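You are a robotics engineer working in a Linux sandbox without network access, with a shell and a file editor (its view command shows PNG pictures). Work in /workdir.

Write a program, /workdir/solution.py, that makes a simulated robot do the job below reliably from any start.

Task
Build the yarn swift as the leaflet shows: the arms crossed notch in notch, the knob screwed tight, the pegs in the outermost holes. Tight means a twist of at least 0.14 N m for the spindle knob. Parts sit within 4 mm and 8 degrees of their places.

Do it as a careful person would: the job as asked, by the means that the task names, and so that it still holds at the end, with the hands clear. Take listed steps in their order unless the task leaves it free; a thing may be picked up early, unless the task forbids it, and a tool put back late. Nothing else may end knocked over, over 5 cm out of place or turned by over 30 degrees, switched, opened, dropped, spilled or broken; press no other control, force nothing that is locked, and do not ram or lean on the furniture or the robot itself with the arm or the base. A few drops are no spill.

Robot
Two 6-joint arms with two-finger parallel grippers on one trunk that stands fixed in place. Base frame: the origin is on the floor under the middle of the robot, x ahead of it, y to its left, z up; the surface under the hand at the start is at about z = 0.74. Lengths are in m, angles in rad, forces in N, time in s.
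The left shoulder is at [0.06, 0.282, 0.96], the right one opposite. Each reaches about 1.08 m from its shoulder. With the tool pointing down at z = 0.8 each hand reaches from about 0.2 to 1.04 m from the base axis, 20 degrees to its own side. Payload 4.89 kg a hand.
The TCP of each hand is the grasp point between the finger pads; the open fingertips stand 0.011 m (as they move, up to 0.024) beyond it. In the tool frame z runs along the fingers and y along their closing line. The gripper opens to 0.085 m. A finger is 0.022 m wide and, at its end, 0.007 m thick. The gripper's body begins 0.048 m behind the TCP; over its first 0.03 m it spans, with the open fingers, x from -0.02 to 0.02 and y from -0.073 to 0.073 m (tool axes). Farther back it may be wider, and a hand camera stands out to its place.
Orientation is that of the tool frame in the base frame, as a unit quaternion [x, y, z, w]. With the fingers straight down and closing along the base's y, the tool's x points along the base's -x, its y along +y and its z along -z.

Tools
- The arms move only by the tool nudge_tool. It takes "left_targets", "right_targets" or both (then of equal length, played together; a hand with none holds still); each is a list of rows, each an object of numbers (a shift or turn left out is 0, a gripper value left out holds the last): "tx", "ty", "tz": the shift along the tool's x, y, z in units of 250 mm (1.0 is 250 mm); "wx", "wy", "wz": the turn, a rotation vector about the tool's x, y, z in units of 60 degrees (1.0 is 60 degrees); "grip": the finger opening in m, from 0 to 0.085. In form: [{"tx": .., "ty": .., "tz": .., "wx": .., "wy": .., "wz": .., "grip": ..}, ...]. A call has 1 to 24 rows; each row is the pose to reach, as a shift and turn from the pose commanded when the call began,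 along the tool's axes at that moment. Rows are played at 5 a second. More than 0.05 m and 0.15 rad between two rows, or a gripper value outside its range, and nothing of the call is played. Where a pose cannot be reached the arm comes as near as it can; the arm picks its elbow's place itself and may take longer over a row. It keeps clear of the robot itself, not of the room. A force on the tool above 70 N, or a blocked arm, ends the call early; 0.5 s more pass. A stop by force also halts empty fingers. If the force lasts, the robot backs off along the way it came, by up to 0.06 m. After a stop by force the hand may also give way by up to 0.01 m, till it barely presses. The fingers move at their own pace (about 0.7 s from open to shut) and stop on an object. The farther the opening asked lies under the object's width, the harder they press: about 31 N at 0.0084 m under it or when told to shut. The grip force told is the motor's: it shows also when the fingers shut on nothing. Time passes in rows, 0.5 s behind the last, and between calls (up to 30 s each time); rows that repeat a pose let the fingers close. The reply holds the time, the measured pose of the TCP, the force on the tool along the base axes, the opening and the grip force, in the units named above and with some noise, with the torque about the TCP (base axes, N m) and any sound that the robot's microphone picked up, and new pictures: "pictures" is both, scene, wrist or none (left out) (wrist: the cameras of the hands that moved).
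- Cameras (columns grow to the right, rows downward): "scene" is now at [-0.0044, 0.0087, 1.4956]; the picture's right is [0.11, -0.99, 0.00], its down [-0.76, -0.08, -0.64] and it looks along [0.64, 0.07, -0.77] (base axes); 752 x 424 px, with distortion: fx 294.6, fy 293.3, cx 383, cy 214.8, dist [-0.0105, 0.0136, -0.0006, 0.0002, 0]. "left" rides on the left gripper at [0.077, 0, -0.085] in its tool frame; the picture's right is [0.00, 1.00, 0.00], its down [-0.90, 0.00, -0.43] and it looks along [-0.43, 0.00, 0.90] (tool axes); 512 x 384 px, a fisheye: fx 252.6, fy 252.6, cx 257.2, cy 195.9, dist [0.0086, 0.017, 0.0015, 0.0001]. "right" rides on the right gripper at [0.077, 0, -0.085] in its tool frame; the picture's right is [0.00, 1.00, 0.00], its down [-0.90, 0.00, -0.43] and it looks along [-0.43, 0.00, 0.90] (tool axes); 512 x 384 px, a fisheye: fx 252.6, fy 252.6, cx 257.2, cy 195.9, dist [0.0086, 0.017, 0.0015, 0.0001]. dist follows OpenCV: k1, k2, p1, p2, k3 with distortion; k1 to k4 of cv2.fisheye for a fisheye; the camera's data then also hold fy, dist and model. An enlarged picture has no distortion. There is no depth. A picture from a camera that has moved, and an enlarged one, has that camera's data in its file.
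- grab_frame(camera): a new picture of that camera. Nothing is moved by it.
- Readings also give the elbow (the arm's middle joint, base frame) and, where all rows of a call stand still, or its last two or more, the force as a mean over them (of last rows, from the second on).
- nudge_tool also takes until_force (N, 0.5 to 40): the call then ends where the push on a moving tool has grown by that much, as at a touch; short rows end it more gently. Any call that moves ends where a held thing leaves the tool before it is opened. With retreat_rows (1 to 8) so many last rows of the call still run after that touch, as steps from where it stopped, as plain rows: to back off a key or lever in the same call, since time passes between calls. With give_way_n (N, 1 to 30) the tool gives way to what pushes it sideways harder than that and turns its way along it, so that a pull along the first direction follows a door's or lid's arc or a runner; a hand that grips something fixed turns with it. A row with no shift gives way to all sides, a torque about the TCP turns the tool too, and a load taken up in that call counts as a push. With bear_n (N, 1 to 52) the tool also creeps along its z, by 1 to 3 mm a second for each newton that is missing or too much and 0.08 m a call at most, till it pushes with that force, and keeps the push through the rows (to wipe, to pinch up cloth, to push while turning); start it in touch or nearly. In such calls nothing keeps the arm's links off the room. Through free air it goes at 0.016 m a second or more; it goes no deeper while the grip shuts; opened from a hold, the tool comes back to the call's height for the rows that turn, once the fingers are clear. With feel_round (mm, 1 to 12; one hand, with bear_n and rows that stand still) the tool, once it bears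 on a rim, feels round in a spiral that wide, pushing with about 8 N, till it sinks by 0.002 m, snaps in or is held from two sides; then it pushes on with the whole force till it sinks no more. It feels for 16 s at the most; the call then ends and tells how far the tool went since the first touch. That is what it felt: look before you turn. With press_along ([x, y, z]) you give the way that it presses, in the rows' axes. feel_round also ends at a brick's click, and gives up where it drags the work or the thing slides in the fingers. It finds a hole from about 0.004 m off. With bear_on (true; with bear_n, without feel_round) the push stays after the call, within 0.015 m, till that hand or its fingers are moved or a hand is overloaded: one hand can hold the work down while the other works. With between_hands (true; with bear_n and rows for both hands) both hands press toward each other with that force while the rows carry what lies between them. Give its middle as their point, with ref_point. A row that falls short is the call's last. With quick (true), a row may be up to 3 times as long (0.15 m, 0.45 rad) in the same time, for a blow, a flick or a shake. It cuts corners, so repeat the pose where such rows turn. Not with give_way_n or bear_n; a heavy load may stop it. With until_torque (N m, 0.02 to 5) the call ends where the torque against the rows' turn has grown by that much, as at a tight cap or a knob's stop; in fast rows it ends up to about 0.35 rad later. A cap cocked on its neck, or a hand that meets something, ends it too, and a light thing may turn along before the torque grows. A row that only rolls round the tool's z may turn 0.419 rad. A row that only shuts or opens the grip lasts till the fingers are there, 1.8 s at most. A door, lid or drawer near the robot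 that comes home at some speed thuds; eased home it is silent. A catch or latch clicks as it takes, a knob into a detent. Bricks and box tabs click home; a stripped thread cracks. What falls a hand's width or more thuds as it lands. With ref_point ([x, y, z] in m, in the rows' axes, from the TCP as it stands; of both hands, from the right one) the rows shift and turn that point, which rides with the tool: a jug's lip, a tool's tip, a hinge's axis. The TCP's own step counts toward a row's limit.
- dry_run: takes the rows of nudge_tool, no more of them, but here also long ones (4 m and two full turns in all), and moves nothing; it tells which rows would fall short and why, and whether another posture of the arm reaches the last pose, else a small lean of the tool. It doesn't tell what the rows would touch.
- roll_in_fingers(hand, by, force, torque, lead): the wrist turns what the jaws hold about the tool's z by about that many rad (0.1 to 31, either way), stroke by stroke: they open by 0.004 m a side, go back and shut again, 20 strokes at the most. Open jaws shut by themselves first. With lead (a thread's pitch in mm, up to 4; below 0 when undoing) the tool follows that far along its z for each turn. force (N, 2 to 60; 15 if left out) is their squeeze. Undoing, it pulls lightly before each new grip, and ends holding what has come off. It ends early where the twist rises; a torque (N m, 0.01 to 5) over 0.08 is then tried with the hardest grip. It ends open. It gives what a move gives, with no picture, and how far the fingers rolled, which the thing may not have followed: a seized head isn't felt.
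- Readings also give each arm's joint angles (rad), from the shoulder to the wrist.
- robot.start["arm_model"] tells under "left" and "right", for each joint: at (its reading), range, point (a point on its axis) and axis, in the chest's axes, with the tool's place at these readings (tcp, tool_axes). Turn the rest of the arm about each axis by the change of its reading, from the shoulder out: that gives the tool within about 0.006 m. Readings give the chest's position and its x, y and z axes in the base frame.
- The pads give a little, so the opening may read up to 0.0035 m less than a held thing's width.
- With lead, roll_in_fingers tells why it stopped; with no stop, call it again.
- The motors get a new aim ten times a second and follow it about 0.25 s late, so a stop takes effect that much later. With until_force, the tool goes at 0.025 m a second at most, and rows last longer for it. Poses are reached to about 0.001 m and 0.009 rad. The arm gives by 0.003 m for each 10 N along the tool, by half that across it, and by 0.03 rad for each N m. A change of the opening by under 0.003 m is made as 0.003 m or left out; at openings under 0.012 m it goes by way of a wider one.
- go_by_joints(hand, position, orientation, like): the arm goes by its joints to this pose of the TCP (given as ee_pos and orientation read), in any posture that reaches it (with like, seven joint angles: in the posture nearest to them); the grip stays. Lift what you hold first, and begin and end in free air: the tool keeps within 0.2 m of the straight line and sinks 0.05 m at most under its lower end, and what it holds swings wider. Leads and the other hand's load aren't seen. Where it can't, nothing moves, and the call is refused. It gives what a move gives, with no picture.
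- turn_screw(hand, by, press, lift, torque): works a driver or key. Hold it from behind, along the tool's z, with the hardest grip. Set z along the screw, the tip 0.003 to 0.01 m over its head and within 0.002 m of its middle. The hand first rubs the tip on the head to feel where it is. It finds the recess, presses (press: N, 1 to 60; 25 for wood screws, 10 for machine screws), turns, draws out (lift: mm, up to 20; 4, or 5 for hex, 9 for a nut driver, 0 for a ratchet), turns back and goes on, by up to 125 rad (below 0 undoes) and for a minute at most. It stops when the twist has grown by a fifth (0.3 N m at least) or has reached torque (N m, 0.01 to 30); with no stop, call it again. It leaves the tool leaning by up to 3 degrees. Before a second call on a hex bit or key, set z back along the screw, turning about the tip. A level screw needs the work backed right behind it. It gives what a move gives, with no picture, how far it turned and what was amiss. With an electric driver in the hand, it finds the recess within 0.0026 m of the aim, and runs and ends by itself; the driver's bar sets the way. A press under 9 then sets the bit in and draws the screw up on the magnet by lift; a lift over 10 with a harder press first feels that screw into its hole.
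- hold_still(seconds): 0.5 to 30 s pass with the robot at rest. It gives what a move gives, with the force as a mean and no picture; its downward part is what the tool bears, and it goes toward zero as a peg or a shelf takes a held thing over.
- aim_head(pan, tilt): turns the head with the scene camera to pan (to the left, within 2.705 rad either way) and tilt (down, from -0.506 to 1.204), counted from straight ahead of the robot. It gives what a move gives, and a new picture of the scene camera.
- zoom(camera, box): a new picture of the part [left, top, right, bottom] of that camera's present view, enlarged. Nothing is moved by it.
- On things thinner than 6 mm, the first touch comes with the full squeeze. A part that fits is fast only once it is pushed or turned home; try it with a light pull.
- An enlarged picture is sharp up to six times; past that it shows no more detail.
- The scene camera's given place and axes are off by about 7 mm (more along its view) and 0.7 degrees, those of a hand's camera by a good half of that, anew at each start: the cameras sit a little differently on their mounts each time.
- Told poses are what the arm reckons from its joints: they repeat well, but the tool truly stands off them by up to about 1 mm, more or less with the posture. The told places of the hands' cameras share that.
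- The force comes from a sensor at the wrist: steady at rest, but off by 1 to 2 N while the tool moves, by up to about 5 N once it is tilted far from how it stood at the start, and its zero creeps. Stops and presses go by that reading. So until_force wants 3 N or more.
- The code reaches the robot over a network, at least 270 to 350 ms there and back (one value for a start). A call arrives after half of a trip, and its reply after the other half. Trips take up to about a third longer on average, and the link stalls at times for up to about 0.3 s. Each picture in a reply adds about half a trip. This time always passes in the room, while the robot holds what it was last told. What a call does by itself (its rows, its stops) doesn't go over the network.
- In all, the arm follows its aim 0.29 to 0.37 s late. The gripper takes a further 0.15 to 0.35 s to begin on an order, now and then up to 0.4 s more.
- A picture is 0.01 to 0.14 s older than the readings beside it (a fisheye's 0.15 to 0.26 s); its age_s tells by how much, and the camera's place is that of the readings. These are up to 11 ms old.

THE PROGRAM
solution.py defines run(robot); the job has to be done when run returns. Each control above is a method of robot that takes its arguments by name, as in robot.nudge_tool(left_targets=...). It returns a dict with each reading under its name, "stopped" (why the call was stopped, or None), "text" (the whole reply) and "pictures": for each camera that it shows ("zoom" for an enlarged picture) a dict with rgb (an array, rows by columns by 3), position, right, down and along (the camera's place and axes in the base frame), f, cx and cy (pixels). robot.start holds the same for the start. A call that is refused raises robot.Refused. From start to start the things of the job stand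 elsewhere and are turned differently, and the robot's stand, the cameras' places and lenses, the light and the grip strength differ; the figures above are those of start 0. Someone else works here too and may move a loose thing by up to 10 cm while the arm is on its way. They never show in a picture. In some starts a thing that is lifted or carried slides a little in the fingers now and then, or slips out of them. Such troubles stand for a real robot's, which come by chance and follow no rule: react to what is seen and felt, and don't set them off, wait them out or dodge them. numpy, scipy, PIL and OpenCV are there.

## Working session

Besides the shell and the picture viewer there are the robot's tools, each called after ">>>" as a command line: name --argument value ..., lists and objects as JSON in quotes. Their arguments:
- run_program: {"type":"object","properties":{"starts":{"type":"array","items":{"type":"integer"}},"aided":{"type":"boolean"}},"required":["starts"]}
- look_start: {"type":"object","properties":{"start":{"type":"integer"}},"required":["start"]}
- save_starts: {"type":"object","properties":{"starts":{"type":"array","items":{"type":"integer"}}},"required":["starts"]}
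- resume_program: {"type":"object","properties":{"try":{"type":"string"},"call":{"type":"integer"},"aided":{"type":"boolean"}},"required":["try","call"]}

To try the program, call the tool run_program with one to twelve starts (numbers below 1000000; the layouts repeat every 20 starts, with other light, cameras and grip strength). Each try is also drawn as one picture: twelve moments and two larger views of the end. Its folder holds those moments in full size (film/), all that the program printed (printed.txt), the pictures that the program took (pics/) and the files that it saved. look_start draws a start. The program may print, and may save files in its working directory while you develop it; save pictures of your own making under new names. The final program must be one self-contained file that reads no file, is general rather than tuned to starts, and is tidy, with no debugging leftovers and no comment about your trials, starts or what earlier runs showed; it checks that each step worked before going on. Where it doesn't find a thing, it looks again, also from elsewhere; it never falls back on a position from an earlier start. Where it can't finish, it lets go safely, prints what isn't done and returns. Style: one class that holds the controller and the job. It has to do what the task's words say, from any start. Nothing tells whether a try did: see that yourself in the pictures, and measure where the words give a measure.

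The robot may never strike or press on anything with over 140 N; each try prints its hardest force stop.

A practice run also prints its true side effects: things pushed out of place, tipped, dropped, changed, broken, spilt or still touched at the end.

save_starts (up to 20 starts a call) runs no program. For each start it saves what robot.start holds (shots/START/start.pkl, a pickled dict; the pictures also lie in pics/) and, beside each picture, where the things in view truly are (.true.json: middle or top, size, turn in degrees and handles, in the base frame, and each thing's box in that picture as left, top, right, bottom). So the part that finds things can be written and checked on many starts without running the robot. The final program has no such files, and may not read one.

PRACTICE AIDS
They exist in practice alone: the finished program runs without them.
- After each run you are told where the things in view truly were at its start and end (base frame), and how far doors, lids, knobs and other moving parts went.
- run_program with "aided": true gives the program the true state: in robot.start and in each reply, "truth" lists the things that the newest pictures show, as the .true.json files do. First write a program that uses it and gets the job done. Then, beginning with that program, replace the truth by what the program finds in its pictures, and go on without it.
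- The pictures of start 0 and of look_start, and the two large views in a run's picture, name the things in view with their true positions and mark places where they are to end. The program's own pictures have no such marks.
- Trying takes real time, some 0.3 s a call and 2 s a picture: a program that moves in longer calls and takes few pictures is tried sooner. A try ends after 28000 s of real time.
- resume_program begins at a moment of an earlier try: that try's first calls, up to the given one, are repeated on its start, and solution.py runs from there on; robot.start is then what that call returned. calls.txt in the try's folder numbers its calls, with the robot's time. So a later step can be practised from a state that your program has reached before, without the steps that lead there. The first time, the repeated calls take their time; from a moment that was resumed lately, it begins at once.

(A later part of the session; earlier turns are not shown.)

>>> run_program --starts '[3,16,8,4]'

```text
start 3: the program ran to its end; ended at 876 s after 315 calls; force stops 0; side effects: none; picture: runs/014_start3/film.png
truly, at the start (base frame, m): 
truly, at the end (base frame, m): swift foot middle [0.71, 0.088, 0.797], turned -90.0 degrees; spindle column middle [0.71, 0.088, 0.784], turned -102.0 degrees; thrust ring middle [0.71, 0.087, 0.811], turned -102.0 degrees; nylon collar middle [0.71, 0.088, 0.837], turned -11.0 degrees; swift arm middle [0.71, 0.088, 0.824], turned -90.0 degrees; swift arm middle [0.71, 0.088, 0.824], turned -1.0 degrees; swift peg middle [0.875, 0.086, 0.861], turned -100.0 degrees; yarn roller middle [0.71, 0.252, 0.866], turned -89.0 degrees; swift peg middle [0.711, 0.253, 0.861], turned -89.0 degrees; yarn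 roller middle [0.874, 0.086, 0.866], turned -100.0 degrees; swift peg middle [0.545, 0.09, 0.861], turned -54.0 degrees; yarn roller middle [0.545, 0.09, 0.866], turned 103.0 degrees; swift peg middle [0.709, -0.077, 0.861], turned -73.0 degrees; yarn roller middle [0.709, -0.077, 0.866], turned 161.0 degrees; spindle knob middle [0.71, 0.088, 0.854], turned -45.0 degrees; spindle parts tray middle [0.666, 0.443, 0.751], turned -86.0 degrees
ler <[726.2  252.94 924.48] ax [-3.48  0.52] h -2.9 s 0.86> change [-0.32 -0.05  0.1  -2.06 -0.2   0.01] open 0.0316
#260 target peg <[709.72 253.22 816.74] ax [-4.76  1.35] h 89.4 s 0.66> [-1.64 -0.29 -0.01]
#262 inserted -2.671491464494191 [-0.4, -0.4, 1.1] [0.07, -0.04, 0.02]
#265 sits roller <[709.65 253.1  838.79] ax [-2.25  1.22] h 89.8 s 0.83> [-0.07 -0.54  0.04]
#267 grasp roller yaw -0.0 tilt 0.1 (0.032, 0.0) (np.True_, np.True_, np.float64(0.01199999999999908)) 0.012
#270 pick roller <[747.4  404.32 745.25] ax [-0. -0.] h 0.0 s 0.90> [-0.16 -0.34  0.43]
#273 gripped 0.0316 [-0.1, -0.3, 0.9] [-0.27  0.18  0.12  2.    1.98 -0.1 ]
#276   rival <[888.36  85.15 923.58] ax [0.96 2.72] h -13.5 s 0.72> <[888.36  85.15 923.58] ax [0.96 2.72] h -13.5 s 0.72>
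#276 in hand roller <[888.36  85.15 923.58] ax [0.96 2.72] h -13.5 s 0.72> change [-0.17  0.15 -0.37 -0.86 -0.07 -0.  ] open 0.0316
#276 target peg <[873.73  87.24 816.74] ax [-5.8   3.49] h -0.2 s 0.61> [-1.05 -0.65 -0.01]
#278 inserted -2.6729745445919217 [-0.1, -0.3, 0.2] [0.02, -0.02, 0.03]
#281 sits roller <[873.03  87.18 839.15] ax [-1.06  1.18] h -0.5 s 0.83> [-1.24 -0.05  0.4 ]
#284 grasp roller yaw 0.0 tilt 0.0 (0.032, 0.0) (np.True_, np.True_, np.float64(0.012)) 0.012
#287 pick roller <[ 527.54 -351.07  744.7 ] ax [-0. -0.] h -0.0 s 0.92> [-0.54 -0.09 -0.07]
#290 gripped 0.0291 [-0.5, -0.2, 0.0] [-0.16 -0.13 -0.02 -4.    0.    0.  ]
#293 in hand roller <[556.57  99.36 925.13] ax [ 1.29 -3.15] h 35.3 s 0.90> change [-0.03 -0.13  0.53 -1.28  0.82 -0.  ] open 0.0291
#293 target peg <[543.66  90.52 816.74] ax [-1.17 -1.64] h 179.5 s 0.82> [-0.73  0.33 -0.01]
#295 inserted -2.6233898170944236 [0.0, -0.1, 0.9] [0.02, -0.02, 0.02]
#298 sits roller <[544.51  90.81 839.15] ax [-0.86 -1.33] h 179.4 s 0.85> [0.23 0.3  0.4 ]
#300 grasp roller yaw 0.0 tilt 0.0 (0.032, 0.0) (np.True_, np.True_, np.float64(0.012)) 0.012
#303 pick roller <[ 688.92 -259.95  745.  ] ax [-0. -0.] h -0.0 s 0.94> [-0.15 -0.1   0.64]
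#306 gripped 0.0311 [-0.2, -0.3, 0.6] [-0.08 -0.05  0.09 -2.    2.   -2.  ]
#309 in hand roller <[722.14 -71.49 925.  ] ax [-1.34  3.4 ] h 17.1 s 0.89> change [-0.31 -0.18  0.1  -2.31  0.63  0.  ] open 0.0311
#309 target peg <[708.47 -76.3  816.74] ax [-2.17 -0.38] h -90.6 s 0.78> [ 0.87  0.01 -0.01]
#311 inserted -2.6439642732286606 [-0.3, -0.1, 1.1] [-0.02, -0.05, 0.02]
#314 sits roller <[708.22 -76.43 839.18] ax [-0.94 -1.83] h -90.3 s 0.85> [-0.24 -0.07  0.43]
The swift is built.
real 1417 cpu 74

start 16: the program ran to its end; ended at 1379 s after 573 calls; force stops 0; side effects: none; picture: runs/014_start16/film.png
truly, at the start (base frame, m): 
truly, at the end (base frame, m): swift foot middle [0.642, 0.037, 0.797], turned -91.0 degrees; spindle column middle [0.642, 0.037, 0.784], turned -121.0 degrees; thrust ring middle [0.642, 0.037, 0.811], turned -120.0 degrees; nylon collar middle [0.642, 0.037, 0.837], turned -38.0 degrees; swift arm middle [0.641, 0.037, 0.824], turned -90.0 degrees; swift arm middle [0.641, 0.037, 0.824], turned 180.0 degrees; swift peg middle [0.806, 0.036, 0.861], turned -116.0 degrees; yarn roller middle [0.641, 0.202, 0.866], turned -106.0 degrees; swift peg middle [0.641, 0.202, 0.861], turned -109.0 degrees; yarn roller middle [0.805, 0.036, 0.866], turned -116.0 degrees; swift peg middle [0.476, 0.038, 0.861], turned -55.0 degrees; yarn roller middle [0.641, -0.128, 0.866], turned -69.0 degrees; swift peg middle [0.641, -0.129, 0.861], turned -74.0 degrees; yarn roller middle [0.476, 0.038, 0.866], turned -168.0 degrees; spindle knob middle [0.642, 0.037, 0.854], turned 18.0 degrees; spindle parts tray middle [0.616, 0.391, 0.751], turned -98.0 degrees
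0> [-0.57  0.11  0.42]
#515 gripped 0.0314 [-0.5, 0.1, 0.2] [ 0.01 -0.47 -0.32  2.    2.    6.  ]
#518 in hand roller <[658.11 200.31 925.27] ax [ 3.06 -2.04] h -8.0 s 0.87> change [-0.03 -0.17  0.08  1.21 -0.27  0.  ] open 0.0314
#518 target peg <[642.95 201.15 817.24] ax [-3.23  3.28] h 89.4 s 0.67> [-1.68 -0.61 -0.01]
#520 inserted -2.986992175095571 [-0.5, 0.9, 0.2] [-0.09, -0.08, -0.02]
#523 sits roller <[642.49 201.5  839.32] ax [-1.15  1.15] h 89.9 s 0.83> [-0.46 -0.55  0.06]
#525 grasp roller yaw 0.0 tilt 0.0 (0.032, 0.0) (np.True_, np.True_, np.float64(0.012)) 0.012
#528 pick roller <[690.14 335.43 745.63] ax [-0.  0.] h 0.0 s 0.90> [-0.4   0.15  0.19]
#531 gripped 0.0314 [-0.9, 0.6, 0.3] [-0.16  0.13  0.12  2.    2.    8.  ]
#534 in hand roller <[821.37  31.52 924.27] ax [2.93 5.52] h -17.9 s 0.85> change [ 0.21  0.17 -0.56 -1.   -0.47 -0.  ] open 0.0314
#534 target peg <[807.25  35.6  817.25] ax [-2.28  3.56] h -0.1 s 0.70> [-0.65 -0.89 -0.01]
#536 inserted -3.185975211127845 [-0.5, 0.2, 0.2] [-0.02, -0.14, -0.01]
#539 sits roller <[805.95  35.99 839.49] ax [-0.33  1.73] h -0.5 s 0.84> [-1.75  0.4   0.24]
#542 grasp roller yaw 5.0 tilt 0.0 (0.032, 0.0) (np.True_, np.True_, np.float64(0.011912733537400284)) 0.012
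#545 pick roller <[ 488.36 -253.66  745.44] ax [-0. -0.] h -0.0 s 0.87> [-0.33 -1.02  0.23]
#548 gripped 0.0291 [-0.7, -0.3, -0.1] [-0.66  0.3  -0.38 -4.   -0.17  1.23]
#551 in hand roller <[490.33  47.94 926.3 ] ax [-1.22 -2.31] h 30.3 s 0.77> change [-0.04  0.02  0.47 -0.94 -0.17  0.  ] open 0.0291
#551 target peg <[476.95  38.32 817.25] ax [-0.99 -1.77] h 179.5 s 0.68> [-0.84 -0.34 -0.01]
#553 inserted -2.5522922613449017 [0.1, -0.3, 0.6] [0.02, 0.04, 0.07]
#556 sits roller <[477.41  37.96 839.23] ax [-0.19 -2.31] h 179.6 s 0.83> [-0.3  -0.36 -0.03]
#558 grasp roller yaw 0.0 tilt 0.0 (0.032, 0.0) (np.True_, np.True_, np.float64(0.012)) 0.012
#561 pick roller <[ 525.96 -230.26  745.58] ax [-0. -0.] h -0.0 s 0.86> [-0.31 -1.02  0.52]
#564 gripped 0.0317 [0.3, -0.5, 0.2] [-0.14  0.06 -0.23 -2.    0.   -4.  ]
#567 in hand roller <[ 657.03 -123.29  924.71] ax [-2.08 -3.04] h 14.6 s 0.85> change [ 0.08 -0.01 -0.37 -0.38 -0.88  0.  ] open 0.0317
#567 target peg <[ 641.34 -128.62  817.25] ax [-2.2  -0.46] h -90.4 s 0.74> [-0.29 -0.72 -0.  ]
#569 inserted -2.644883758079808 [0.0, -0.4, 0.7] [-0.01, 0.05, 0.08]
#572 sits roller <[ 641.63 -128.    839.54] ax [-0.94 -2.08] h -90.5 s 0.79> [ 0.29 -0.05  0.28]
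The swift is built.
real 2301 cpu 111

start 8: the program ran to its end; ended at 1461 s after 419 calls; force stops 0; side effects: none; picture: runs/014_start8/film.png
truly, at the start (base frame, m): swift foot middle [0.76, 0.038, 0.797], turned -90.0 degrees; spindle column middle [0.643, 0.333, 0.767], turned -86.0 degrees; thrust ring middle [0.637, 0.432, 0.749], turned -86.0 degrees; nylon collar middle [0.626, -0.196, 0.749], turned -177.0 degrees; swift arm middle [0.557, 0.035, 0.762], turned -88.0 degrees; swift arm middle [0.607, 0.037, 0.762], turned -88.0 degrees; swift peg middle [0.727, 0.433, 0.791], turned -86.0 degrees; yarn roller middle [0.807, 0.439, 0.772], turned -86.0 degrees; swift peg middle [0.733, 0.344, 0.791], turned -86.0 degrees; yarn roller middle [0.813, 0.349, 0.772], turned -86.0 degrees; swift peg middle [0.7, -0.247, 0.791], turned -90.0 degrees; yarn roller middle [0.799, -0.291, 0.772], turned 6.0 degrees; swift peg middle [0.7, -0.337, 0.791], turned -90.0 degrees; yarn roller middle [0.669, -0.294, 0.772], turned -23.0 degrees; spindle knob middle [0.604, -0.323, 0.757], turned -25.0 degrees; swift peg tray middle [0.7, -0.292, 0.751], turned -90.0 degrees
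truly, at the end (base frame, m): swift foot middle [0.76, 0.038, 0.797], turned -90.0 degrees; spindle column middle [0.76, 0.038, 0.784], turned -105.0 degrees; thrust ring middle [0.76, 0.038, 0.811], turned -104.0 degrees; nylon collar middle [0.76, 0.038, 0.837], turned -67.0 degrees; swift arm middle [0.759, 0.038, 0.824], turned -91.0 degrees; swift arm middle [0.759, 0.038, 0.824], turned -3.0 degrees; swift peg middle [0.924, 0.028, 0.861], turned -107.0 degrees; yarn roller middle [0.762, 0.202, 0.866], turned -84.0 degrees; swift peg middle [0.762, 0.203, 0.861], turned -94.0 degrees; yarn roller middle [0.756, -0.128, 0.866], turned -37.0 degrees; swift peg middle [0.595, 0.048, 0.861], turned -67.0 degrees; yarn roller middle [0.924, 0.028, 0.866], turned 23.0 degrees; swift peg middle [0.756, -0.127, 0.861], turned -79.0 degrees; yarn roller middle [0.595, 0.048, 0.866], turned 3.0 degrees; spindle knob middle [0.76, 0.038, 0.854], turned 6.0 degrees; spindle parts tray middle [0.73, 0.389, 0.751], turned -86.0 degrees
.91]
Trouble with the roller: the fingers met something beside the roller
#374 TROUBLE
#377   rival <[759.03  37.61 739.24] ax [ 0. -0.] h -0.0 s 0.43> <[759.    37.59 739.24] ax [ 0. -0.] h -0.0 s 0.43>
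#377 foot <[759.03  37.61 739.24] ax [ 0. -0.] h -0.0 s 0.43>
#377 cross <[758.8   37.27 814.59] ax [ 0. -0.] h -3.7 s 0.71>
#380   toppled roller <[930.34 187.49 756.38] ax [-999.97    2.  ] h -90.1 s 0.75> <[930.97 187.67 754.15] ax [-1000.       2.19] h -90.1 s 0.94>
#381   toppled roller <[899.7  129.03 760.31] ax [  6.02 999.9 ] h 179.7 s 0.43> <[901.28 129.7  776.51] ax [  0.77 998.93] h 180.0 s 0.18>
#381 grasp roller yaw 90.0 tilt 0.0 (0.054, 0.005) (np.True_, np.False_, np.float64(-0.006568610371813081)) 0.0
#384 pick roller <[930.69 187.56 754.52] ax [-1000.       2.23] h -90.1 s 0.93> [-0.28 -0.1   0.37]
Trouble with the roller: the fingers met something beside the roller
#386 TROUBLE
#389   rival <[759.08  37.51 739.23] ax [ 0. -0.] h -0.0 s 0.43> <[759.05  37.49 739.23] ax [ 0. -0.] h -0.0 s 0.43>
#389 foot <[759.08  37.51 739.23] ax [ 0. -0.] h -0.0 s 0.43>
#389 cross <[758.67  37.55 814.12] ax [0. 0.] h -91.0 s 0.70>
#392   toppled roller <[876.15 187.66 756.78] ax [999.99  -0.75] h 90.0 s 0.75> <[876.88 187.94 754.44] ax [1000.     -1.99] h 89.9 s 0.94>
#393   toppled roller <[900.06 129.08 760.21] ax [  0.1  999.91] h 180.0 s 0.47> <[900.58 129.92 775.64] ax [  5.64 999.  ] h 179.7 s 0.16>
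#393 grasp roller yaw -0.0 tilt 0.0 (0.021, 0.0) (np.True_, np.True_, np.float64(0.011181613938495795)) 0.011183603808467488
#396 pick roller <[876.45 187.81 754.2 ] ax [1000.     -2.21] h 89.9 s 0.93> [-0.43 -0.13 -0.25]
#399 gripped 0.0191 [-0.4, -1.8, 1.1] [-0.11 -0.19  0.2  -2.   -0.8  -2.21]
#402 in hand roller <[ 576.47   11.56 1070.01] ax [ 893.89 -448.28] h 63.4 s 0.91> change [-0.14 -0.39  0.12 -0.74 -0.   -0.  ] open 0.0191
#403 grasp roller yaw 0.0 tilt 0.0 (0.032, 0.0) (np.True_, np.True_, np.float64(0.008416361563324266)) 0.0084163624534737
#408 gripped 0.0317 [0.0, -0.6, 1.1] [-0.23 -0.46  0.19  4.93 -0.34 -0.  ]
#413 in hand roller <[ 772.35 -124.42  924.19] ax [1.99 2.81] h 75.7 s 0.90> change [-0.14 -0.57 -0.41 -0.46  0.41 -0.  ] open 0.0317
#413 target peg <[ 755.78 -127.29  816.26] ax [-2.46  2.08] h -91.0 s 0.75> [-0.99 -0.27 -0.01]
#415 inserted -2.5683056410447103 [0.1, -0.8, 1.4] [0.11, 0.02, 0.01]
#418 sits roller <[ 755.47 -127.36  838.7 ] ax [-0.54  1.32] h -91.3 s 0.85> [-0.32 -0.53  0.44]
The swift is built.
real 2698 cpu 668

start 4: the program ran to its end; ended at 871 s after 322 calls; force stops 0; side effects: none; picture: runs/014_start4/film.png
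truly, at the start (base frame, m): swift foot middle [0.61, 0.088, 0.797], turned -90.0 degrees; spindle column middle [0.473, 0.423, 0.767], turned -95.0 degrees; thrust ring middle [0.481, 0.523, 0.749], turned -95.0 degrees; nylon collar middle [0.425, -0.271, 0.749], turned 101.0 degrees; swift arm middle [0.42, 0.087, 0.762], turned -88.0 degrees; swift arm middle [0.47, 0.089, 0.762], turned -88.0 degrees; swift peg middle [0.571, 0.511, 0.791], turned -95.0 degrees; yarn roller middle [0.65, 0.504, 0.772], turned -95.0 degrees; swift peg middle [0.563, 0.421, 0.791], turned -95.0 degrees; yarn roller middle [0.643, 0.415, 0.772], turned -95.0 degrees; swift peg middle [0.543, -0.21, 0.791], turned -87.0 degrees; yarn roller middle [0.48, -0.225, 0.772], turned -55.0 degrees; swift peg middle [0.547, -0.3, 0.791], turned -87.0 degrees; yarn roller middle [0.671, -0.288, 0.772], turned -23.0 degrees; spindle knob middle [0.481, -0.331, 0.757], turned 146.0 degrees; swift peg tray middle [0.545, -0.255, 0.751], turned -87.0 degrees
truly, at the end (base frame, m): swift foot middle [0.61, 0.088, 0.797], turned -90.0 degrees; spindle column middle [0.61, 0.087, 0.784], turned -109.0 degrees; thrust ring middle [0.611, 0.088, 0.811], turned -114.0 degrees; nylon collar middle [0.61, 0.088, 0.837], turned 129.0 degrees; swift arm middle [0.61, 0.088, 0.824], turned -89.0 degrees; swift arm middle [0.61, 0.088, 0.824], turned 0.0 degrees; swift peg middle [0.774, 0.088, 0.861], turned -110.0 degrees; yarn roller middle [0.607, 0.252, 0.866], turned -98.0 degrees; swift peg middle [0.607, 0.253, 0.861], turned -98.0 degrees; yarn roller middle [0.774, 0.088, 0.866], turned -110.0 degrees; swift peg middle [0.445, 0.088, 0.861], turned -46.0 degrees; yarn roller middle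 [0.611, -0.077, 0.866], turned -35.0 degrees; swift peg middle [0.611, -0.078, 0.861], turned -66.0 degrees; yarn roller middle [0.445, 0.087, 0.866], turned 18.0 degrees; spindle knob middle [0.61, 0.088, 0.854], turned 123.0 degrees; spindle parts tray middle [0.567, 0.466, 0.751], turned -95.0 degrees
   -0.  ]
#267   rival <[625.27 251.86 925.46] ax [1.41 6.88] h -3.5 s 0.70> <[625.27 251.86 925.46] ax [1.41 6.88] h -3.5 s 0.70>
#267 in hand roller <[625.27 251.86 925.46] ax [1.41 6.88] h -3.5 s 0.70> change [ 0.05  0.24  0.13 -1.16  0.05 -0.  ] open 0.0317
#267 target peg <[607.99 252.34 817.26] ax [-3.51  0.54] h 90.0 s 0.76> [-2.49 -0.41 -0.02]
#269 inserted -2.920314110372857 [-0.8, 0.0, -0.3] [0.02, -0.11, 0.04]
#272 sits roller <[607.62 252.29 839.26] ax [-1.05  2.05] h 90.8 s 0.83> [-0.36 -0.5  -0.02]
#274 grasp roller yaw 0.0 tilt 0.0 (0.032, 0.0) (np.True_, np.True_, np.float64(0.012)) 0.012
#277 pick roller <[643.66 414.99 745.55] ax [-0.  0.] h 0.0 s 0.89> [ 0.06  0.28 -0.37]
#280 gripped 0.0317 [-0.3, -0.3, 0.0] [ 0.08 -0.15 -0.05 -0.    0.    2.  ]
#283 in hand roller <[789.45  85.38 924.47] ax [3.25 1.83] h -14.9 s 0.87> change [ 0.05  0.1  -0.18  1.07 -0.18  0.  ] open 0.0317
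#283 target peg <[774.26  87.72 817.27] ax [-3.34  2.23] h 0.8 s 0.68> [-1.17 -2.06 -0.01]
#285 inserted -2.8118070381731863 [0.6, -0.1, -0.6] [0.01, 0.0, 0.03]
#288 sits roller <[773.32  87.9  839.33] ax [-0.52  1.56] h -0.0 s 0.81> [-1.83  0.19  0.05]
#291 grasp roller yaw 0.0 tilt 0.0 (0.032, 0.0) (np.True_, np.True_, np.float64(0.012)) 0.012
#294 pick roller <[ 670.91 -288.04  745.35] ax [-0.  0.] h 0.0 s 0.92> [-0.13  0.06  0.15]
#297 gripped 0.0291 [-0.1, 0.8, 0.2] [-0.29  0.44 -0.26 -0.   -2.   -2.  ]
#300 in hand roller <[456.99  98.88 925.03] ax [-4.34  3.33] h 40.7 s 0.87> change [ 0.12  0.22 -0.03 -1.59 -0.32  0.  ] open 0.0291
#300 target peg <[444.6   87.59 817.26] ax [-1.42 -0.93] h 180.0 s 0.80> [-0.67 -0.39 -0.02]
#302 inserted -2.554363267620041 [0.0, 0.2, 1.2] [-0.03, -0.01, 0.01]
#305 sits roller <[444.75  87.07 839.65] ax [-1.45 -0.5 ] h -179.9 s 0.84> [-0.4  -0.52  0.37]
#307 grasp roller yaw 0.0 tilt 0.0 (0.032, 0.0) (np.True_, np.True_, np.float64(0.012)) 0.012
#310 pick roller <[ 479.87 -224.89  745.49] ax [-0.  0.] h -0.0 s 0.90> [ 0.25 -0.01  0.57]
#313 gripped 0.0314 [0.0, 0.3, 1.3] [-0.03 -0.01 -0.12  6.    4.   -4.  ]
#316 in hand roller <[624.91 -71.73 924.93] ax [2.25 1.16] h 19.8 s 0.91> change [-0.24 -0.05 -0.07  0.36 -0.33  0.  ] open 0.0314
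#316 target peg <[611.44 -78.11 817.27] ax [-3.83  1.81] h -89.9 s 0.78> [ 0.74 -0.76 -0.01]
#318 inserted -2.5516846975426333 [-0.1, -0.3, 0.1] [0.03, -0.02, 0.02]
#321 sits roller <[610.55 -77.19 839.53] ax [-1.49  0.87] h -89.6 s 0.83> [-0.89  0.    0.25]
The swift is built.
real 1399 cpu 74
```

```bash
cd /workdir; for s in 3 4; do echo == $s; grep -n -i "trouble\|TEXT\|resync\|REFUSED\|twist\|rolled" runs/014_start$s/printed.txt | cut -c1-260; done; echo == 16; grep -v "^  \|checked" runs/014_start16/printed.txt | sed -n 1,150p | cut -c1-210
```

```text
== 3
76:Trouble with the knob: the knob is not where it was
77:#144 TROUBLE
90:#169 TEXT roll_in_fingers fingers rolled: 17.802 | strokes: 7
91:#169 rolled 106.67938287923673 None
92:#170 TEXT roll_in_fingers fingers rolled: 15.708 | strokes: 6
93:#170 rolled 103.37938287923687 None
94:#171 TEXT roll_in_fingers fingers rolled: 3.944 | strokes: 4 | stopped: the twist at the wrist rose to the torque asked for
95:#171 rolled 103.57938287923685 the twist at the wrist rose to the torque asked for
96:#173 twist 0.22
== 4
39:Trouble with the column: the column is not where it was
40:#60 TROUBLE
90:#171 TEXT roll_in_fingers fingers rolled: 17.802 | strokes: 7
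91:#171 rolled 107.44983710467237 None
92:#172 TEXT roll_in_fingers fingers rolled: 15.708 | strokes: 6
93:#172 rolled 104.14983710467207 None
94:#173 TEXT roll_in_fingers fingers rolled: 4.032 | strokes: 4 | stopped: the twist at the wrist rose to the torque asked for
95:#173 rolled 104.94983710467221 the twist at the wrist rose to the torque asked for
96:#175 twist 0.18
97:#176 twist 0.060000000000000005
98:#177 twist 0.09000000000000001
99:#178 twist 0.16
100:#179 twist 0.19
101:#180 twist 0.21
== 16
#1 spot <[659.    35.27 740.19] ax [-0.  0.] h 0.0 s 0.72>
#16 mount [  5.88  -1.72  -3.39  -3.53  -5.22   8.65 642.7   37.05 740.26] [0.18 0.29 0.27 0.23 0.18 0.26 0.26]
#31 mount [  4.65  -2.75   5.64   3.88   4.38  -0.3  641.61  37.09 739.67] [0.11 0.08 0.21 0.2  0.09 0.14 0.19]
#54   rival <[458.02  35.53 751.65] ax [ 0. -0.] h -92.5 s 0.59> <[454.84  34.95 774.44] ax [-140.39    1.48] h -92.5 s 0.74>
#54 arm lower arm <[458.07  35.55 751.4 ] ax [ 0. -0.] h -92.5 s 0.81>
#55   rival <[508.38  33.17 751.31] ax [-0.  0.] h -92.6 s 0.66> <[509.87  33.09 756.78] ax [-35.55  16.2 ] h -92.9 s 0.70>
#55 arm upper arm <[508.47  33.31 751.14] ax [-0.  0.] h -92.6 s 0.90>
#55 stock [] 
#59 grasp column yaw 0.0 tilt 0.0 (0.04, 0.0) (np.True_, np.True_, np.float64(0.012)) 0.012
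#62 pick column <[521.23 354.2  745.41] ax [-0. -0.] h -0.0 s 0.97> [-0.04 -0.09  0.46]
#65 gripped 0.0397 [0.3, 0.0, 0.4] [-0.16  0.17 -0.1   0.    0.   -2.  ]
#68 in hand column <[659.29  30.   874.02] ax [ 2.86 -1.5 ] h -22.2 s 0.92> change [ 0.12  0.31 -0.09 -0.59 -0.03 -0.  ] open 0.0397
#68 target tip <[642.68  36.98 854.28] ax [ 0. -0.] h 0.0 s 0.76> [-0.03 -0.07  0.02]
#70 inserted 0.06583537690585395 [-1.1, 0.7, 4.7] [0.01, -0.01, -0.01]
#73 sits column <[642.47  36.52 762.98] ax [-3.08  1.63] h -90.0 s 0.88> [-0.23 -0.53  0.72]
#75 grasp ring yaw 0.0 tilt 0.0 (0.048, 0.0) (np.True_, np.True_, np.float64(0.012)) 0.012
#78 pick ring <[535.12 453.15 745.3 ] ax [-0. -0.] h -0.0 s 0.89> [-0.22 -0.18 -0.01]
#81 gripped 0.0477 [0.0, -0.4, 0.2] [ 0.13 -0.19 -0.22  0.    0.    2.  ]
#84 in hand ring <[660.83  29.44 874.43] ax [2.94 1.18] h -22.0 s 0.96> change [ 0.03 -0.01  0.03  0.08 -0.27 -0.  ] open 0.0477
#84 target tip <[642.49  37.31 854.27] ax [0. 0.] h 0.0 s 0.82> [-0.21  0.26  0.02]
#86 inserted 0.07029392913804333 [-1.1, 1.1, 7.2] [0.05, 0.07, 0.0]
#89 sits ring <[642.78  37.2  807.41] ax [-2.44  2.26] h -90.0 s 0.73> [0.07 0.15 0.16]
#94 grasp lower arm yaw -93.0 tilt 0.0 (0.026, 0.003888888888888889) (np.True_, np.True_, np.float64(-0.0017818052766348461)) 0.0034221320462546057
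#97 pick lower arm <[457.7   34.97 753.05] ax [ 0. -0.] h -92.2 s 0.76> [-0.36 -0.58  1.66]
#100 gripped 0.0259 [0.4, 0.5, -0.2] [ 0.37 -0.06 -0.56  2.83 -0.06  3.49]
#103 in hand lower arm <[673.07  36.23 874.16] ax [0.66 3.63] h -90.3 s 0.81> change [ 0.16  0.03  0.11 -3.7  -3.6   0.77] open 0.0259
#103 target tip <[643.08  37.01 854.26] ax [-0. -0.] h -0.0 s 0.77> [ 0.37 -0.04  0.01]
#105 inserted -0.19366646344820548 [0.3, 0.2, 1.4] [-0.04, 0.07, -0.01]
#108 sits lower arm <[643.41  37.06 817.1 ] ax [ 4.73 12.23] h -90.4 s 0.75> [0.71 0.01 1.84]
#111 grasp upper arm yaw -93.0 tilt 0.0 (0.026, 0.003888888888888889) (np.True_, np.True_, np.float64(0.0067952979484708995)) 0.012
#114 pick upper arm <[507.71  32.65 753.17] ax [-0.  0.] h -92.2 s 1.00> [-0.76 -0.67  2.03]
#117 gripped 0.0259 [0.0, -0.3, 0.2] [-0.61  0.07 -0.04  0.06  2.83 -2.32]
#120 in hand upper arm <[643.87  66.95 873.57] ax [-7.7  -1.68] h -0.5 s 0.83> change [ 0.28 -0.01 -0.41  3.27 -7.78  2.7 ] open 0.0259
#120 target tip <[642.46  37.02 854.27] ax [0. 0.] h 0.0 s 0.81> [-0.25 -0.03  0.01]
#120 lower <[643.26  36.4  815.44] ax [ 0.63 -1.53] h -90.3 s 0.84>
#122 inserted 8.834759951639516 [0.1, 0.2, 0.8] [-0.04, 0.02, -0.02]
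#125 in hand upper arm <[642.69  67.08 874.41] ax [ 0.14 -0.81] h -0.5 s 0.84> change [ 0.02 -0.03  0.07  0.2   0.22 -0.3 ] open 0.0259
#125 target tip <[642.64  36.59 854.26] ax [0. 0.] h 0.0 s 0.74> [-0.06 -0.46  0.01]
#125 lower <[643.43  36.06 815.47] ax [ 1.01 -1.18] h -90.3 s 0.84>
#127 inserted 8.800662611347597 [-0.4, 2.7, 1.0] [-0.07, -0.04, -0.06]
#130 in hand upper arm <[642.69  66.15 874.32] ax [-0.52 -3.51] h -0.5 s 0.82> change [ 0.    0.06  0.11  2.63 -0.69 -0.02] open 0.0259
#130 target tip <[642.14  36.67 854.27] ax [ 0. -0.] h 0.0 s 0.84> [-0.56 -0.38  0.01]
#130 lower <[642.92  36.12 815.3 ] ax [ 1.31 -0.35] h -90.4 s 0.86>
#132 inserted 8.640839317924588 [1.2, 0.9, 0.7] [-0.04, 0.09, -0.03]
#135 in hand upper arm <[642.94  66.39 874.46] ax [ 0.79 -5.63] h -0.5 s 0.80> change [-0.05  0.04  0.33  2.06  1.24  0.07] open 0.0259
#135 target tip <[642.03  36.86 854.26] ax [0. 0.] h 0.0 s 0.76> [-0.67 -0.19  0.01]
#135 lower <[642.82  36.23 815.31] ax [ 0.69 -0.79] h -90.4 s 0.84>
#137 inserted 29.274871927114642 [0.2, 0.2, -1.3] [-0.04, -0.03, -0.03]
#140 in hand upper arm <[642.97  68.22 874.47] ax [ 3.21 -7.8 ] h -0.5 s 0.81> change [ 0.04  0.04 -0.09  2.17  2.45  0.28] open 0.0259
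#140 target tip <[642.35  36.96 854.27] ax [ 0. -0.] h 0.0 s 0.87> [-0.35 -0.09  0.02]
#140 lower <[643.07  36.34 815.47] ax [ 0.85 -1.31] h -90.4 s 0.85>
#142 inserted 29.260015016950746 [0.0, -0.1, 0.0] [0.0, -0.06, -0.01]
Trouble with the upper arm: the upper arm does not go home
#142 TROUBLE
#150   rival <[642.24  36.38 740.23] ax [ 0. -0.] h -0.0 s 0.58> <[642.22  36.34 740.23] ax [0. 0.] h -0.0 s 0.58>
#150 foot <[642.24  36.38 740.23] ax [ 0. -0.] h -0.0 s 0.58>
#150 cross <[642.83  35.94 815.45] ax [-0.  0.] h -90.3 s 0.83>
#153 sits upper arm <[642.93  36.53 823.75] ax [ 2.25 -3.64] h -0.0 s 0.24> [ 0.22 -0.52  8.49]
#158 grasp upper arm yaw -93.0 tilt 0.0 (0.026, 0.003888888888888889) (np.True_, np.True_, np.float64(0.0067952979484708995)) 0.012
#161 pick upper arm <[508.07  34.   753.28] ax [-0.  0.] h -92.6 s 1.00> [-0.4   0.68  2.14]
#164 gripped 0.0259 [0.6, 0.7, 0.4] [ 0.23 -0.1  -0.23 -1.25  7.1   2.84]
#167 in hand upper arm <[643.12  66.43 873.59] ax [-8.81 -5.89] h -0.5 s 0.81> change [ 0.18 -0.16 -0.47  2.04 -8.09  0.89] open 0.0259
#167 target tip <[642.4   36.87 854.27] ax [ 0. -0.] h 0.0 s 0.78> [-0.31 -0.18  0.01]
#167 lower <[643.17  36.13 815.34] ax [ 0.64 -0.78] h -90.4 s 0.84>
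#169 inserted 7.697642099973256 [0.0, 0.3, -0.9] [-0.06, -0.08, 0.0]
#172 in hand upper arm <[642.69  67.24 875.28] ax [-3.39 -7.71] h -0.5 s 0.83> change [-0.02  0.13  0.22  2.51 -2.37 -0.18] open 0.0259
#172 target tip <[642.41  36.78 854.27] ax [ 0. -0.] h 0.0 s 0.82> [-0.29 -0.26  0.02]
#172 lower <[643.08  36.15 815.51] ax [ 0.51 -1.79] h -90.4 s 0.83>
#174 inserted 18.08308350346055 [0.0, -0.2, 0.0] [-0.01, -0.05, -0.01]
#177 in hand upper arm <[642.14  66.98 874.59] ax [ 1.78 -9.79] h -0.5 s 0.83> change [-0.04  0.1   0.16  3.72  0.65 -0.35] open 0.0259
#177 target tip <[642.54  36.73 854.27] ax [ 0. -0.] h 0.0 s 0.79> [-0.17 -0.32  0.01]
#177 lower <[643.23  36.1  815.45] ax [ 0.58 -1.54] h -90.4 s 0.84>
#179 inserted 17.977557877348893 [0.5, -0.1, 1.2] [-0.03, -0.01, -0.02]
#182 in hand upper arm <[641.68  67.18 874.66] ax [ 3.74 -7.05] h -0.6 s 0.83> change [-0.05  0.06  0.16  4.41  1.69 -0.87] open 0.0259
#182 target tip <[642.18  36.74 854.26] ax [0. 0.] h 0.0 s 0.74> [-0.52 -0.31  0.01]
#182 lower <[642.97  36.14 815.39] ax [ 0.06 -1.85] h -90.4 s 0.81>
#184 inserted 18.066751581716332 [3.9, -0.4, 1.0] [0.02, 0.02, 0.0]
#187 in hand upper arm <[642.    66.92 874.29] ax [ 2.21 -7.96] h -0.7 s 0.79> change [ 0.04  0.01  0.03  0.96  1.47 -0.29] open 0.0259
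#187 target tip <[642.46  36.79 854.27] ax [0. 0.] h 0.0 s 0.76> [-0.25 -0.26  0.01]
#187 lower <[643.2   36.14 815.38] ax [ 0.2 -0.8] h -90.4 s 0.84>
#189 inserted 29.12786116661037 [0.4, 0.4, -1.4] [-0.08, 0.01, -0.03]
Trouble with the upper arm: the upper arm does not go home
#189 TROUBLE
#197   rival <[642.34  36.58 740.23] ax [ 0. -0.] h -0.0 s 0.57> <[642.31  36.54 740.23] ax [ 0. -0.] h -0.0 s 0.57>
#197 foot <[642.34  36.58 740.23] ax [ 0. -0.] h -0.0 s 0.57>
#197 cross <[642.91  36.16 815.1 ] ax [0. 0.] h -90.4 s 0.87>
#200 sits upper arm <[642.63  36.54 825.02] ax [-0.91 -3.18] h -0.2 s 0.24> [-0.07 -0.51  9.77]
#205 grasp upper arm yaw -93.0 tilt 0.0 (0.026, 0.003888888888888889) (np.True_, np.True_, np.float64(0.0067952979484708995)) 0.012
#208 pick upper arm <[507.56  34.92 753.07] ax [-0. -0.] h -92.7 s 1.00> [-0.91  1.6   1.92]
#211 gripped 0.0259 [0.0, -0.3, 1.5] [0.31 0.09 0.05 5.73 2.69 4.74]
#214 in hand upper arm <[643.49  66.5  873.94] ax [-7.   -2.55] h -0.8 s 0.83> change [ 0.13 -0.05 -0.1  -0.8  -9.1  -0.54] open 0.0259
#214 target tip <[642.22  36.75 854.27] ax [0. 0.] h 0.0 s 0.86> [-0.48 -0.3   0.01]
#214 lower <[642.97  36.1  815.34] ax [ 0.32 -1.45] h -90.4 s 0.84>
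#216 inserted 8.697515189524442 [0.1, 0.4, 1.1] [-0.09, 0.04, -0.02]
#219 in hand upper arm <[642.91  67.47 874.48] ax [-0.54 -5.91] h -0.8 s 0.83> change [ 0.01  0.1   0.18  4.29 -1.14 -0.55] open 0.0259
#219 target tip <[642.46  36.88 854.26] ax [0. 0.] h 0.0 s 0.79> [-0.25 -0.17  0.  ]
#219 lower <[643.2   36.24 815.38] ax [ 0.49 -0.9 ] h -90.5 s 0.85>
#221 inserted 17.780958926758906 [-0.3, 0.2, 0.9] [-0.02, 0.02, -0.01]
#224 in hand upper arm <[642.61  67.46 874.66] ax [ 3.91 -9.42] h -0.9 s 0.84> change [ 0.01  0.1   0.07  3.42  4.43 -1.25] open 0.0259
#224 target tip <[642.27  36.82 854.27] ax [0. 0.] h 0.0 s 0.82> [-0.43 -0.23  0.01]
#224 lower <[643.05  36.1  815.21] ax [ 0.49 -0.06] h -90.5 s 0.83>
#226 inserted 17.78555996496911 [2.5, 0.8, 0.6] [-0.09, 0.0, -0.02]
#229 in hand upper arm <[641.97  67.58 875.25] ax [ 6.28 -6.82] h -0.9 s 0.82> change [-0.05  0.08  0.29  3.02  2.58 -0.44] open 0.0259
#229 target tip <[642.22  36.8  854.27] ax [ 0. -0.] h 0.0 s 0.81> [-0.49 -0.25  0.01]
#229 lower <[642.93  36.17 815.37] ax [ 0.04 -1.  ] h -90.5 s 0.86>
#231 inserted 17.809275079717636 [2.6, 0.0, 0.5] [-0.01, -0.06, -0.01]
#234 in hand upper arm <[642.58  66.87 874.94] ax [12.21 -7.11] h -0.9 s 0.83> change [-0.02  0.05  0.25  1.13  7.43 -0.88] open 0.0259
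#234 target tip <[642.65  36.82 854.26] ax [0. 0.] h 0.0 s 0.81> [-0.06 -0.23  0.01]
#234 lower <[643.32  36.1  815.33] ax [ 0.34 -0.45] h -90.6 s 0.82>
#236 inserted 29.276918685292365 [-0.2, -0.4, -0.4] [-0.13, -0.01, 0.0]
Trouble with the upper arm: the upper arm does not go home
#236 TROUBLE
#244   rival <[642.2   36.52 740.23] ax [ 0. -0.] h -0.0 s 0.58> <[642.18  36.48 740.23] ax [ 0. -0.] h -0.0 s 0.58>
#244 foot <[642.2   36.52 740.23] ax [ 0. -0.] h -0.0 s 0.58>
#244 cross <[642.7   36.13 815.28] ax [0. 0.] h -90.6 s 0.83>
#247 sits upper arm <[642.62  36.33 825.19] ax [-1.07 -4.66] h 0.1 s 0.23> [-0.08 -0.72  9.93]
#252 grasp upper arm yaw -93.0 tilt 0.0 (0.026, 0.003888888888888889) (np.True_, np.True_, np.float64(0.0067952979484708995)) 0.012
#255 pick upper arm <[507.15  35.98 753.21] ax [-0.  0.] h -92.8 s 0.99> [-1.32  2.67  2.06]
#258 gripped 0.0259 [0.5, 0.0, 0.2] [ 0.26  0.41 -0.61  1.52  4.21  0.06]
#261 in hand upper arm <[643.06  67.16 873.75] ax [-6.67 -4.26] h -0.7 s 0.83> change [ -0.01   0.39   0.02   2.33 -10.13   1.44] open 0.0259
#261 target tip <[642.38  37.07 854.26] ax [0. 0.] h 0.0 s 0.83> [-0.33  0.02  0.01]
#261 lower <[643.01  36.32 815.38] ax [ 0.1  -1.01] h -90.6 s 0.83>
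#263 inserted 17.885184527722476 [0.3, -0.3, 0.8] [-0.02, 0.02, 0.0]
#266 in hand upper arm <[643.48  66.86 874.28] ax [-1.24 -7.05] h -0.7 s 0.83> change [ 0.01  0.01  0.07  3.24 -1.99 -0.24] open 0.0259
#266 target tip <[642.31  37.06 854.27] ax [ 0. -0.] h 0.0 s 0.85> [-0.39  0.01  0.02]
#266 lower <[643.03  36.21 815.31] ax [ 0.66 -0.42] h -90.6 s 0.82>
#268 inserted 18.054283227130206 [0.4, 0.0, 1.2] [-0.05, 0.03, -0.02]
#271 in hand upper arm <[642.9   66.75 874.45] ax [ 6.89 -7.92] h -0.7 s 0.83> change [ 0.07  0.03 -0.13  2.37  2.6  -0.19] open 0.0259
#271 target tip <[642.45  36.94 854.27] ax [0. 0.] h 0.0 s 0.77> [-0.25 -0.11  0.01]
#271 lower <[643.14  36.24 815.44] ax [ 0.39 -1.5 ] h -90.5 s 0.85>
#273 inserted 18.257160611487077 [3.6, 0.1, -2.3] [-0.12, -0.15, -0.01]
#276 in hand upper arm <[642.09  67.49 875.73] ax [  5.23 -10.13] h -0.7 s 0.80> change [-0.1   0.08  0.51  2.29  1.8  -0.05] open 0.0259
#276 target tip <[642.44  36.7  854.25] ax [0. 0.] h 0.0 s 0.81> [-0.27 -0.35 -0.  ]
#276 lower <[643.09  36.07 815.45] ax [ 0.23 -1.5 ] h -90.5 s 0.84>
#278 inserted 18.163281599904103 [3.0, -0.3, 1.1] [0.03, -0.02, 0.0]
#281 in hand upper arm <[641.92  66.96 874.28] ax [ 9.9  -6.12] h -0.7 s 0.83> change [ 0.01  0.04  0.08  2.58  5.49 -0.24] open 0.0259
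#281 target tip <[642.32  36.8  854.26] ax [ 0. -0.] h 0.0 s 0.74> [-0.39 -0.25  0.01]
#281 lower <[642.92  36.05 815.49] ax [ 0.31 -1.66] h -90.6 s 0.86>
#283 inserted 28.661973847299073 [0.7, -2.4, -2.3] [-0.15, -0.18, 0.06]
Trouble with the upper arm: the upper arm does not go home
#283 TROUBLE
#291   rival <[642.19  36.35 740.23] ax [ 0. -0.] h -0.0 s 0.58> <[642.16  36.3  740.23] ax [ 0. -0.] h -0.0 s 0.57>
#291 foot <[642.19  36.35 740.23] ax [ 0. -0.] h -0.0 s 0.58>
#291 cross <[642.68  35.93 815.22] ax [-0.  0.] h -90.6 s 0.85>
#294 sits upper arm <[642.74  36.47 825.42] ax [-1.18 -3.59] h -0.3 s 0.23> [ 0.03 -0.57 10.16]
#299 grasp upper arm yaw -93.0 tilt 0.0 (0.026, 0.003888888888888889) (np.True_, np.True_, np.float64(0.0067952979484708995)) 0.012
#302 pick upper arm <[506.84  36.78 753.01] ax [-0.  0.] h -92.8 s 1.00> [-1.63  3.46  1.87]
#305 gripped 0.0259 [-0.1, -0.1, 0.1] [-0.08 -0.46  0.19  4.27  1.31  0.07]
#308 in hand upper arm <[643.68  66.28 874.34] ax [-6.17 -3.63] h -1.0 s 0.80> change [ 0.34 -0.51  0.02  0.75 -9.24 -0.45] open 0.0259
#308 target tip <[642.47  37.07 854.26] ax [0. 0.] h 0.0 s 0.71> [-0.23  0.02  0.  ]
```

```bash
cd /workdir && grep -v "^  \|checked" runs/014_start16/printed.txt | sed -n 151,215p | grep -v "rival\|in hand\|grasp\|gripped"| cut -c1-200; for s in 3 4 8 16; do echo == $s; grep  "inserted" runs/014_start$s/printed.txt | awk '{printf "%.1f ", $3}'; echo; done;  grep -h "target tip\|lower <" runs/014_start{3,4,8}/printed.txt | grep -B1 "lower <" | cut -c1-120
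```

```text
#308 lower <[643.11  36.33 815.35] ax [ 0.65 -1.07] h -90.6 s 0.83>
#310 inserted 18.11986849462821 [-0.1, -0.2, 1.1] [-0.01, -0.02, -0.01]
#313 target tip <[642.43  36.8  854.27] ax [0. 0.] h 0.0 s 0.82> [-0.28 -0.25  0.01]
#313 lower <[643.06  36.03 815.41] ax [ 0.4  -1.21] h -90.6 s 0.83>
#315 inserted 17.746398248199124 [-0.9, 0.2, 0.9] [-0.06, -0.1, -0.01]
#318 target tip <[642.05  37.08 854.27] ax [ 0. -0.] h 0.0 s 0.85> [-0.66  0.03  0.02]
#318 lower <[642.75  36.2  815.28] ax [ 0.1  -1.07] h -90.6 s 0.84>
#320 inserted 17.89904095506134 [2.3, 0.2, 0.8] [-0.01, -0.1, -0.02]
#323 target tip <[642.24  36.85 854.26] ax [0. 0.] h 0.0 s 0.85> [-0.46 -0.19  0.01]
#323 lower <[642.94  36.05 815.22] ax [ 0.26 -0.47] h -90.6 s 0.86>
#325 inserted 17.598487926667183 [2.2, 0.6, 1.4] [-0.08, -0.1, -0.03]
#328 target tip <[642.47  36.75 854.26] ax [0. 0.] h 0.0 s 0.81> [-0.23 -0.3   0.01]
#328 lower <[643.08  36.06 815.44] ax [ 0.15 -1.21] h -90.7 s 0.86>
#330 inserted 28.31708534627819 [-0.1, -0.6, -1.5] [-0.11, -0.1, 0.01]
Trouble with the upper arm: the upper arm does not go home
#330 TROUBLE
#338 foot <[642.16  36.46 740.23] ax [ 0. -0.] h -0.0 s 0.59>
#338 cross <[642.63  36.   815.27] ax [0. 0.] h -90.7 s 0.88>
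#341 sits upper arm <[642.67  36.54 825.33] ax [-0.33 -3.15] h -0.1 s 0.22> [-0.03 -0.51 10.07]
#349 pick upper arm <[507.48  37.38 753.11] ax [-0.  0.] h -93.0 s 1.00> [-0.99  4.06  1.96]
#353 TEXT nudge_tool stopped in row 5 (left hand): the held thing left the tool; the commanded pose is now the measured one
#353 resync [ 0.04 -0.48 -0.22  1.52  4.2   1.31] [505.1    2.66 893.79]
Trouble with the upper arm: the upper arm has left the fingers
#353 TROUBLE
#355 foot <[642.15  36.28 740.22] ax [ 0. -0.] h -0.0 s 0.57>
#355 cross <[642.62  35.67 815.25] ax [0. 0.] h -90.6 s 0.86>
#358 sits upper arm <[642.61  36.49 825.1 ] ax [-0.89 -3.53] h -0.3 s 0.24> [-0.1  -0.56  9.85]
#364 arm upper arm <[531.06  26.69 748.43] ax [112.33 -18.92] h 106.8 s 0.90>
#367 pick upper arm <[530.21  27.25 750.84] ax [123.93 -23.24] h 106.8 s 0.78> [-0.85  0.56  2.42]
#373 target tip <[642.36  36.91 854.27] ax [ 0. -0.] h 0.0 s 0.84> [-0.35 -0.14  0.01]
#373 lower <[642.99  36.12 815.4 ] ax [ 0.25 -1.25] h -90.6 s 0.86>
#375 inserted -0.5760085590876818 [-0.1, -0.1, 0.6] [0.0, 0.04, -0.03]
#378 sits upper arm <[642.45  36.71 814.75] ax [ 4.69 -2.49] h -0.7 s 0.71> [-0.25 -0.34 -0.51]
#385 pick collar <[ 539.92 -391.28  745.72] ax [-0.  0.] h -0.0 s 0.90> [ 0.66 -1.15 -0.79]
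#391 target tip <[642.72  37.08 854.24] ax [-0.  0.] h 0.0 s 0.86> [ 0.02  0.03 -0.02]
#393 inserted 0.48597850643439244 [-1.2, -1.0, 6.2] [0.0, 0.02, 0.04]
#396 sits collar <[642.82  37.41 833.99] ax [-1.62 -2.38] h -90.6 s 0.71> [0.11 0.37 0.73]
#401 pick knob <[ 520.13 -295.47  745.5 ] ax [-0. -0.] h -0.0 s 0.76> [ 0.25 -1.16  1.44]
#407 target tip <[642.76  36.96 854.26] ax [ 0. -0.] h -0.0 s 0.79> [ 0.05 -0.09  0.  ]
#409 inserted 0.3882521563760566 [0.7, -0.4, 0.8] [0.04, 0.1, 0.06]
#412 sits knob <[642.94  36.98 849.84] ax [-1.09 -1.03] h -90.6 s 0.83> [ 0.23 -0.07  0.59]
#414 knob <[642.75  37.09 849.82] ax [-1.95 -1.56] h -0.0 s 0.79>
#417 TEXT roll_in_fingers fingers rolled: 17.802 | strokes: 7
#417 rolled 107.47435008197415 None
#418 TEXT roll_in_fingers fingers rolled: 15.708 | strokes: 6
#418 rolled 106.37435008197404 None
== 3
0.2 0.1 0.1 0.4 0.6 -0.2 -3.1 -2.5 -2.8 -2.5 -2.7 -2.7 -2.6 -2.6 
== 4
-0.1 0.3 0.0 0.5 0.6 0.8 -3.2 -3.0 -2.9 -3.5 -2.9 -2.8 -2.6 -2.6 
== 8
0.0 0.0 0.3 -1.0 0.5 0.5 -3.1 -3.5 -3.6 -3.5 -2.5 -3.1 -3.2 -2.6 
== 16
0.1 0.1 -0.2 8.8 8.8 8.6 29.3 29.3 7.7 18.1 18.0 18.1 29.1 8.7 17.8 17.8 17.8 29.3 17.9 18.1 18.3 18.2 28.7 18.1 17.7 17.9 17.6 28.3 -0.6 0.5 0.4 -2.5 -2.4 -2.9 -2.5 -3.0 -3.2 -2.6 -2.6 
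#117 target tip <[709.08  88.75 853.76] ax [0. 0.] h 0.0 s 0.81> [-0.2   0.11  0.01]
#117 lower <[709.54  88.72 814.97] ax [ 0.34 -2.  ] h -90.1 s 0.86>
--
#128 target tip <[609.97  87.81 854.29] ax [ 0. -0.] h 0.0 s 0.81> [-0.18  0.01  0.01]
#128 lower <[610.45  87.46 815.56] ax [ 0.65 -2.51] h -90.0 s 0.83>
--
#139 target tip <[759.57  37.87 853.27] ax [0. 0.] h 0.0 s 0.79> [ 0.05 -0.27  0.01]
#139 lower <[759.59  37.76 814.37] ax [ 0.81 -1.93] h -89.9 s 0.90>
```

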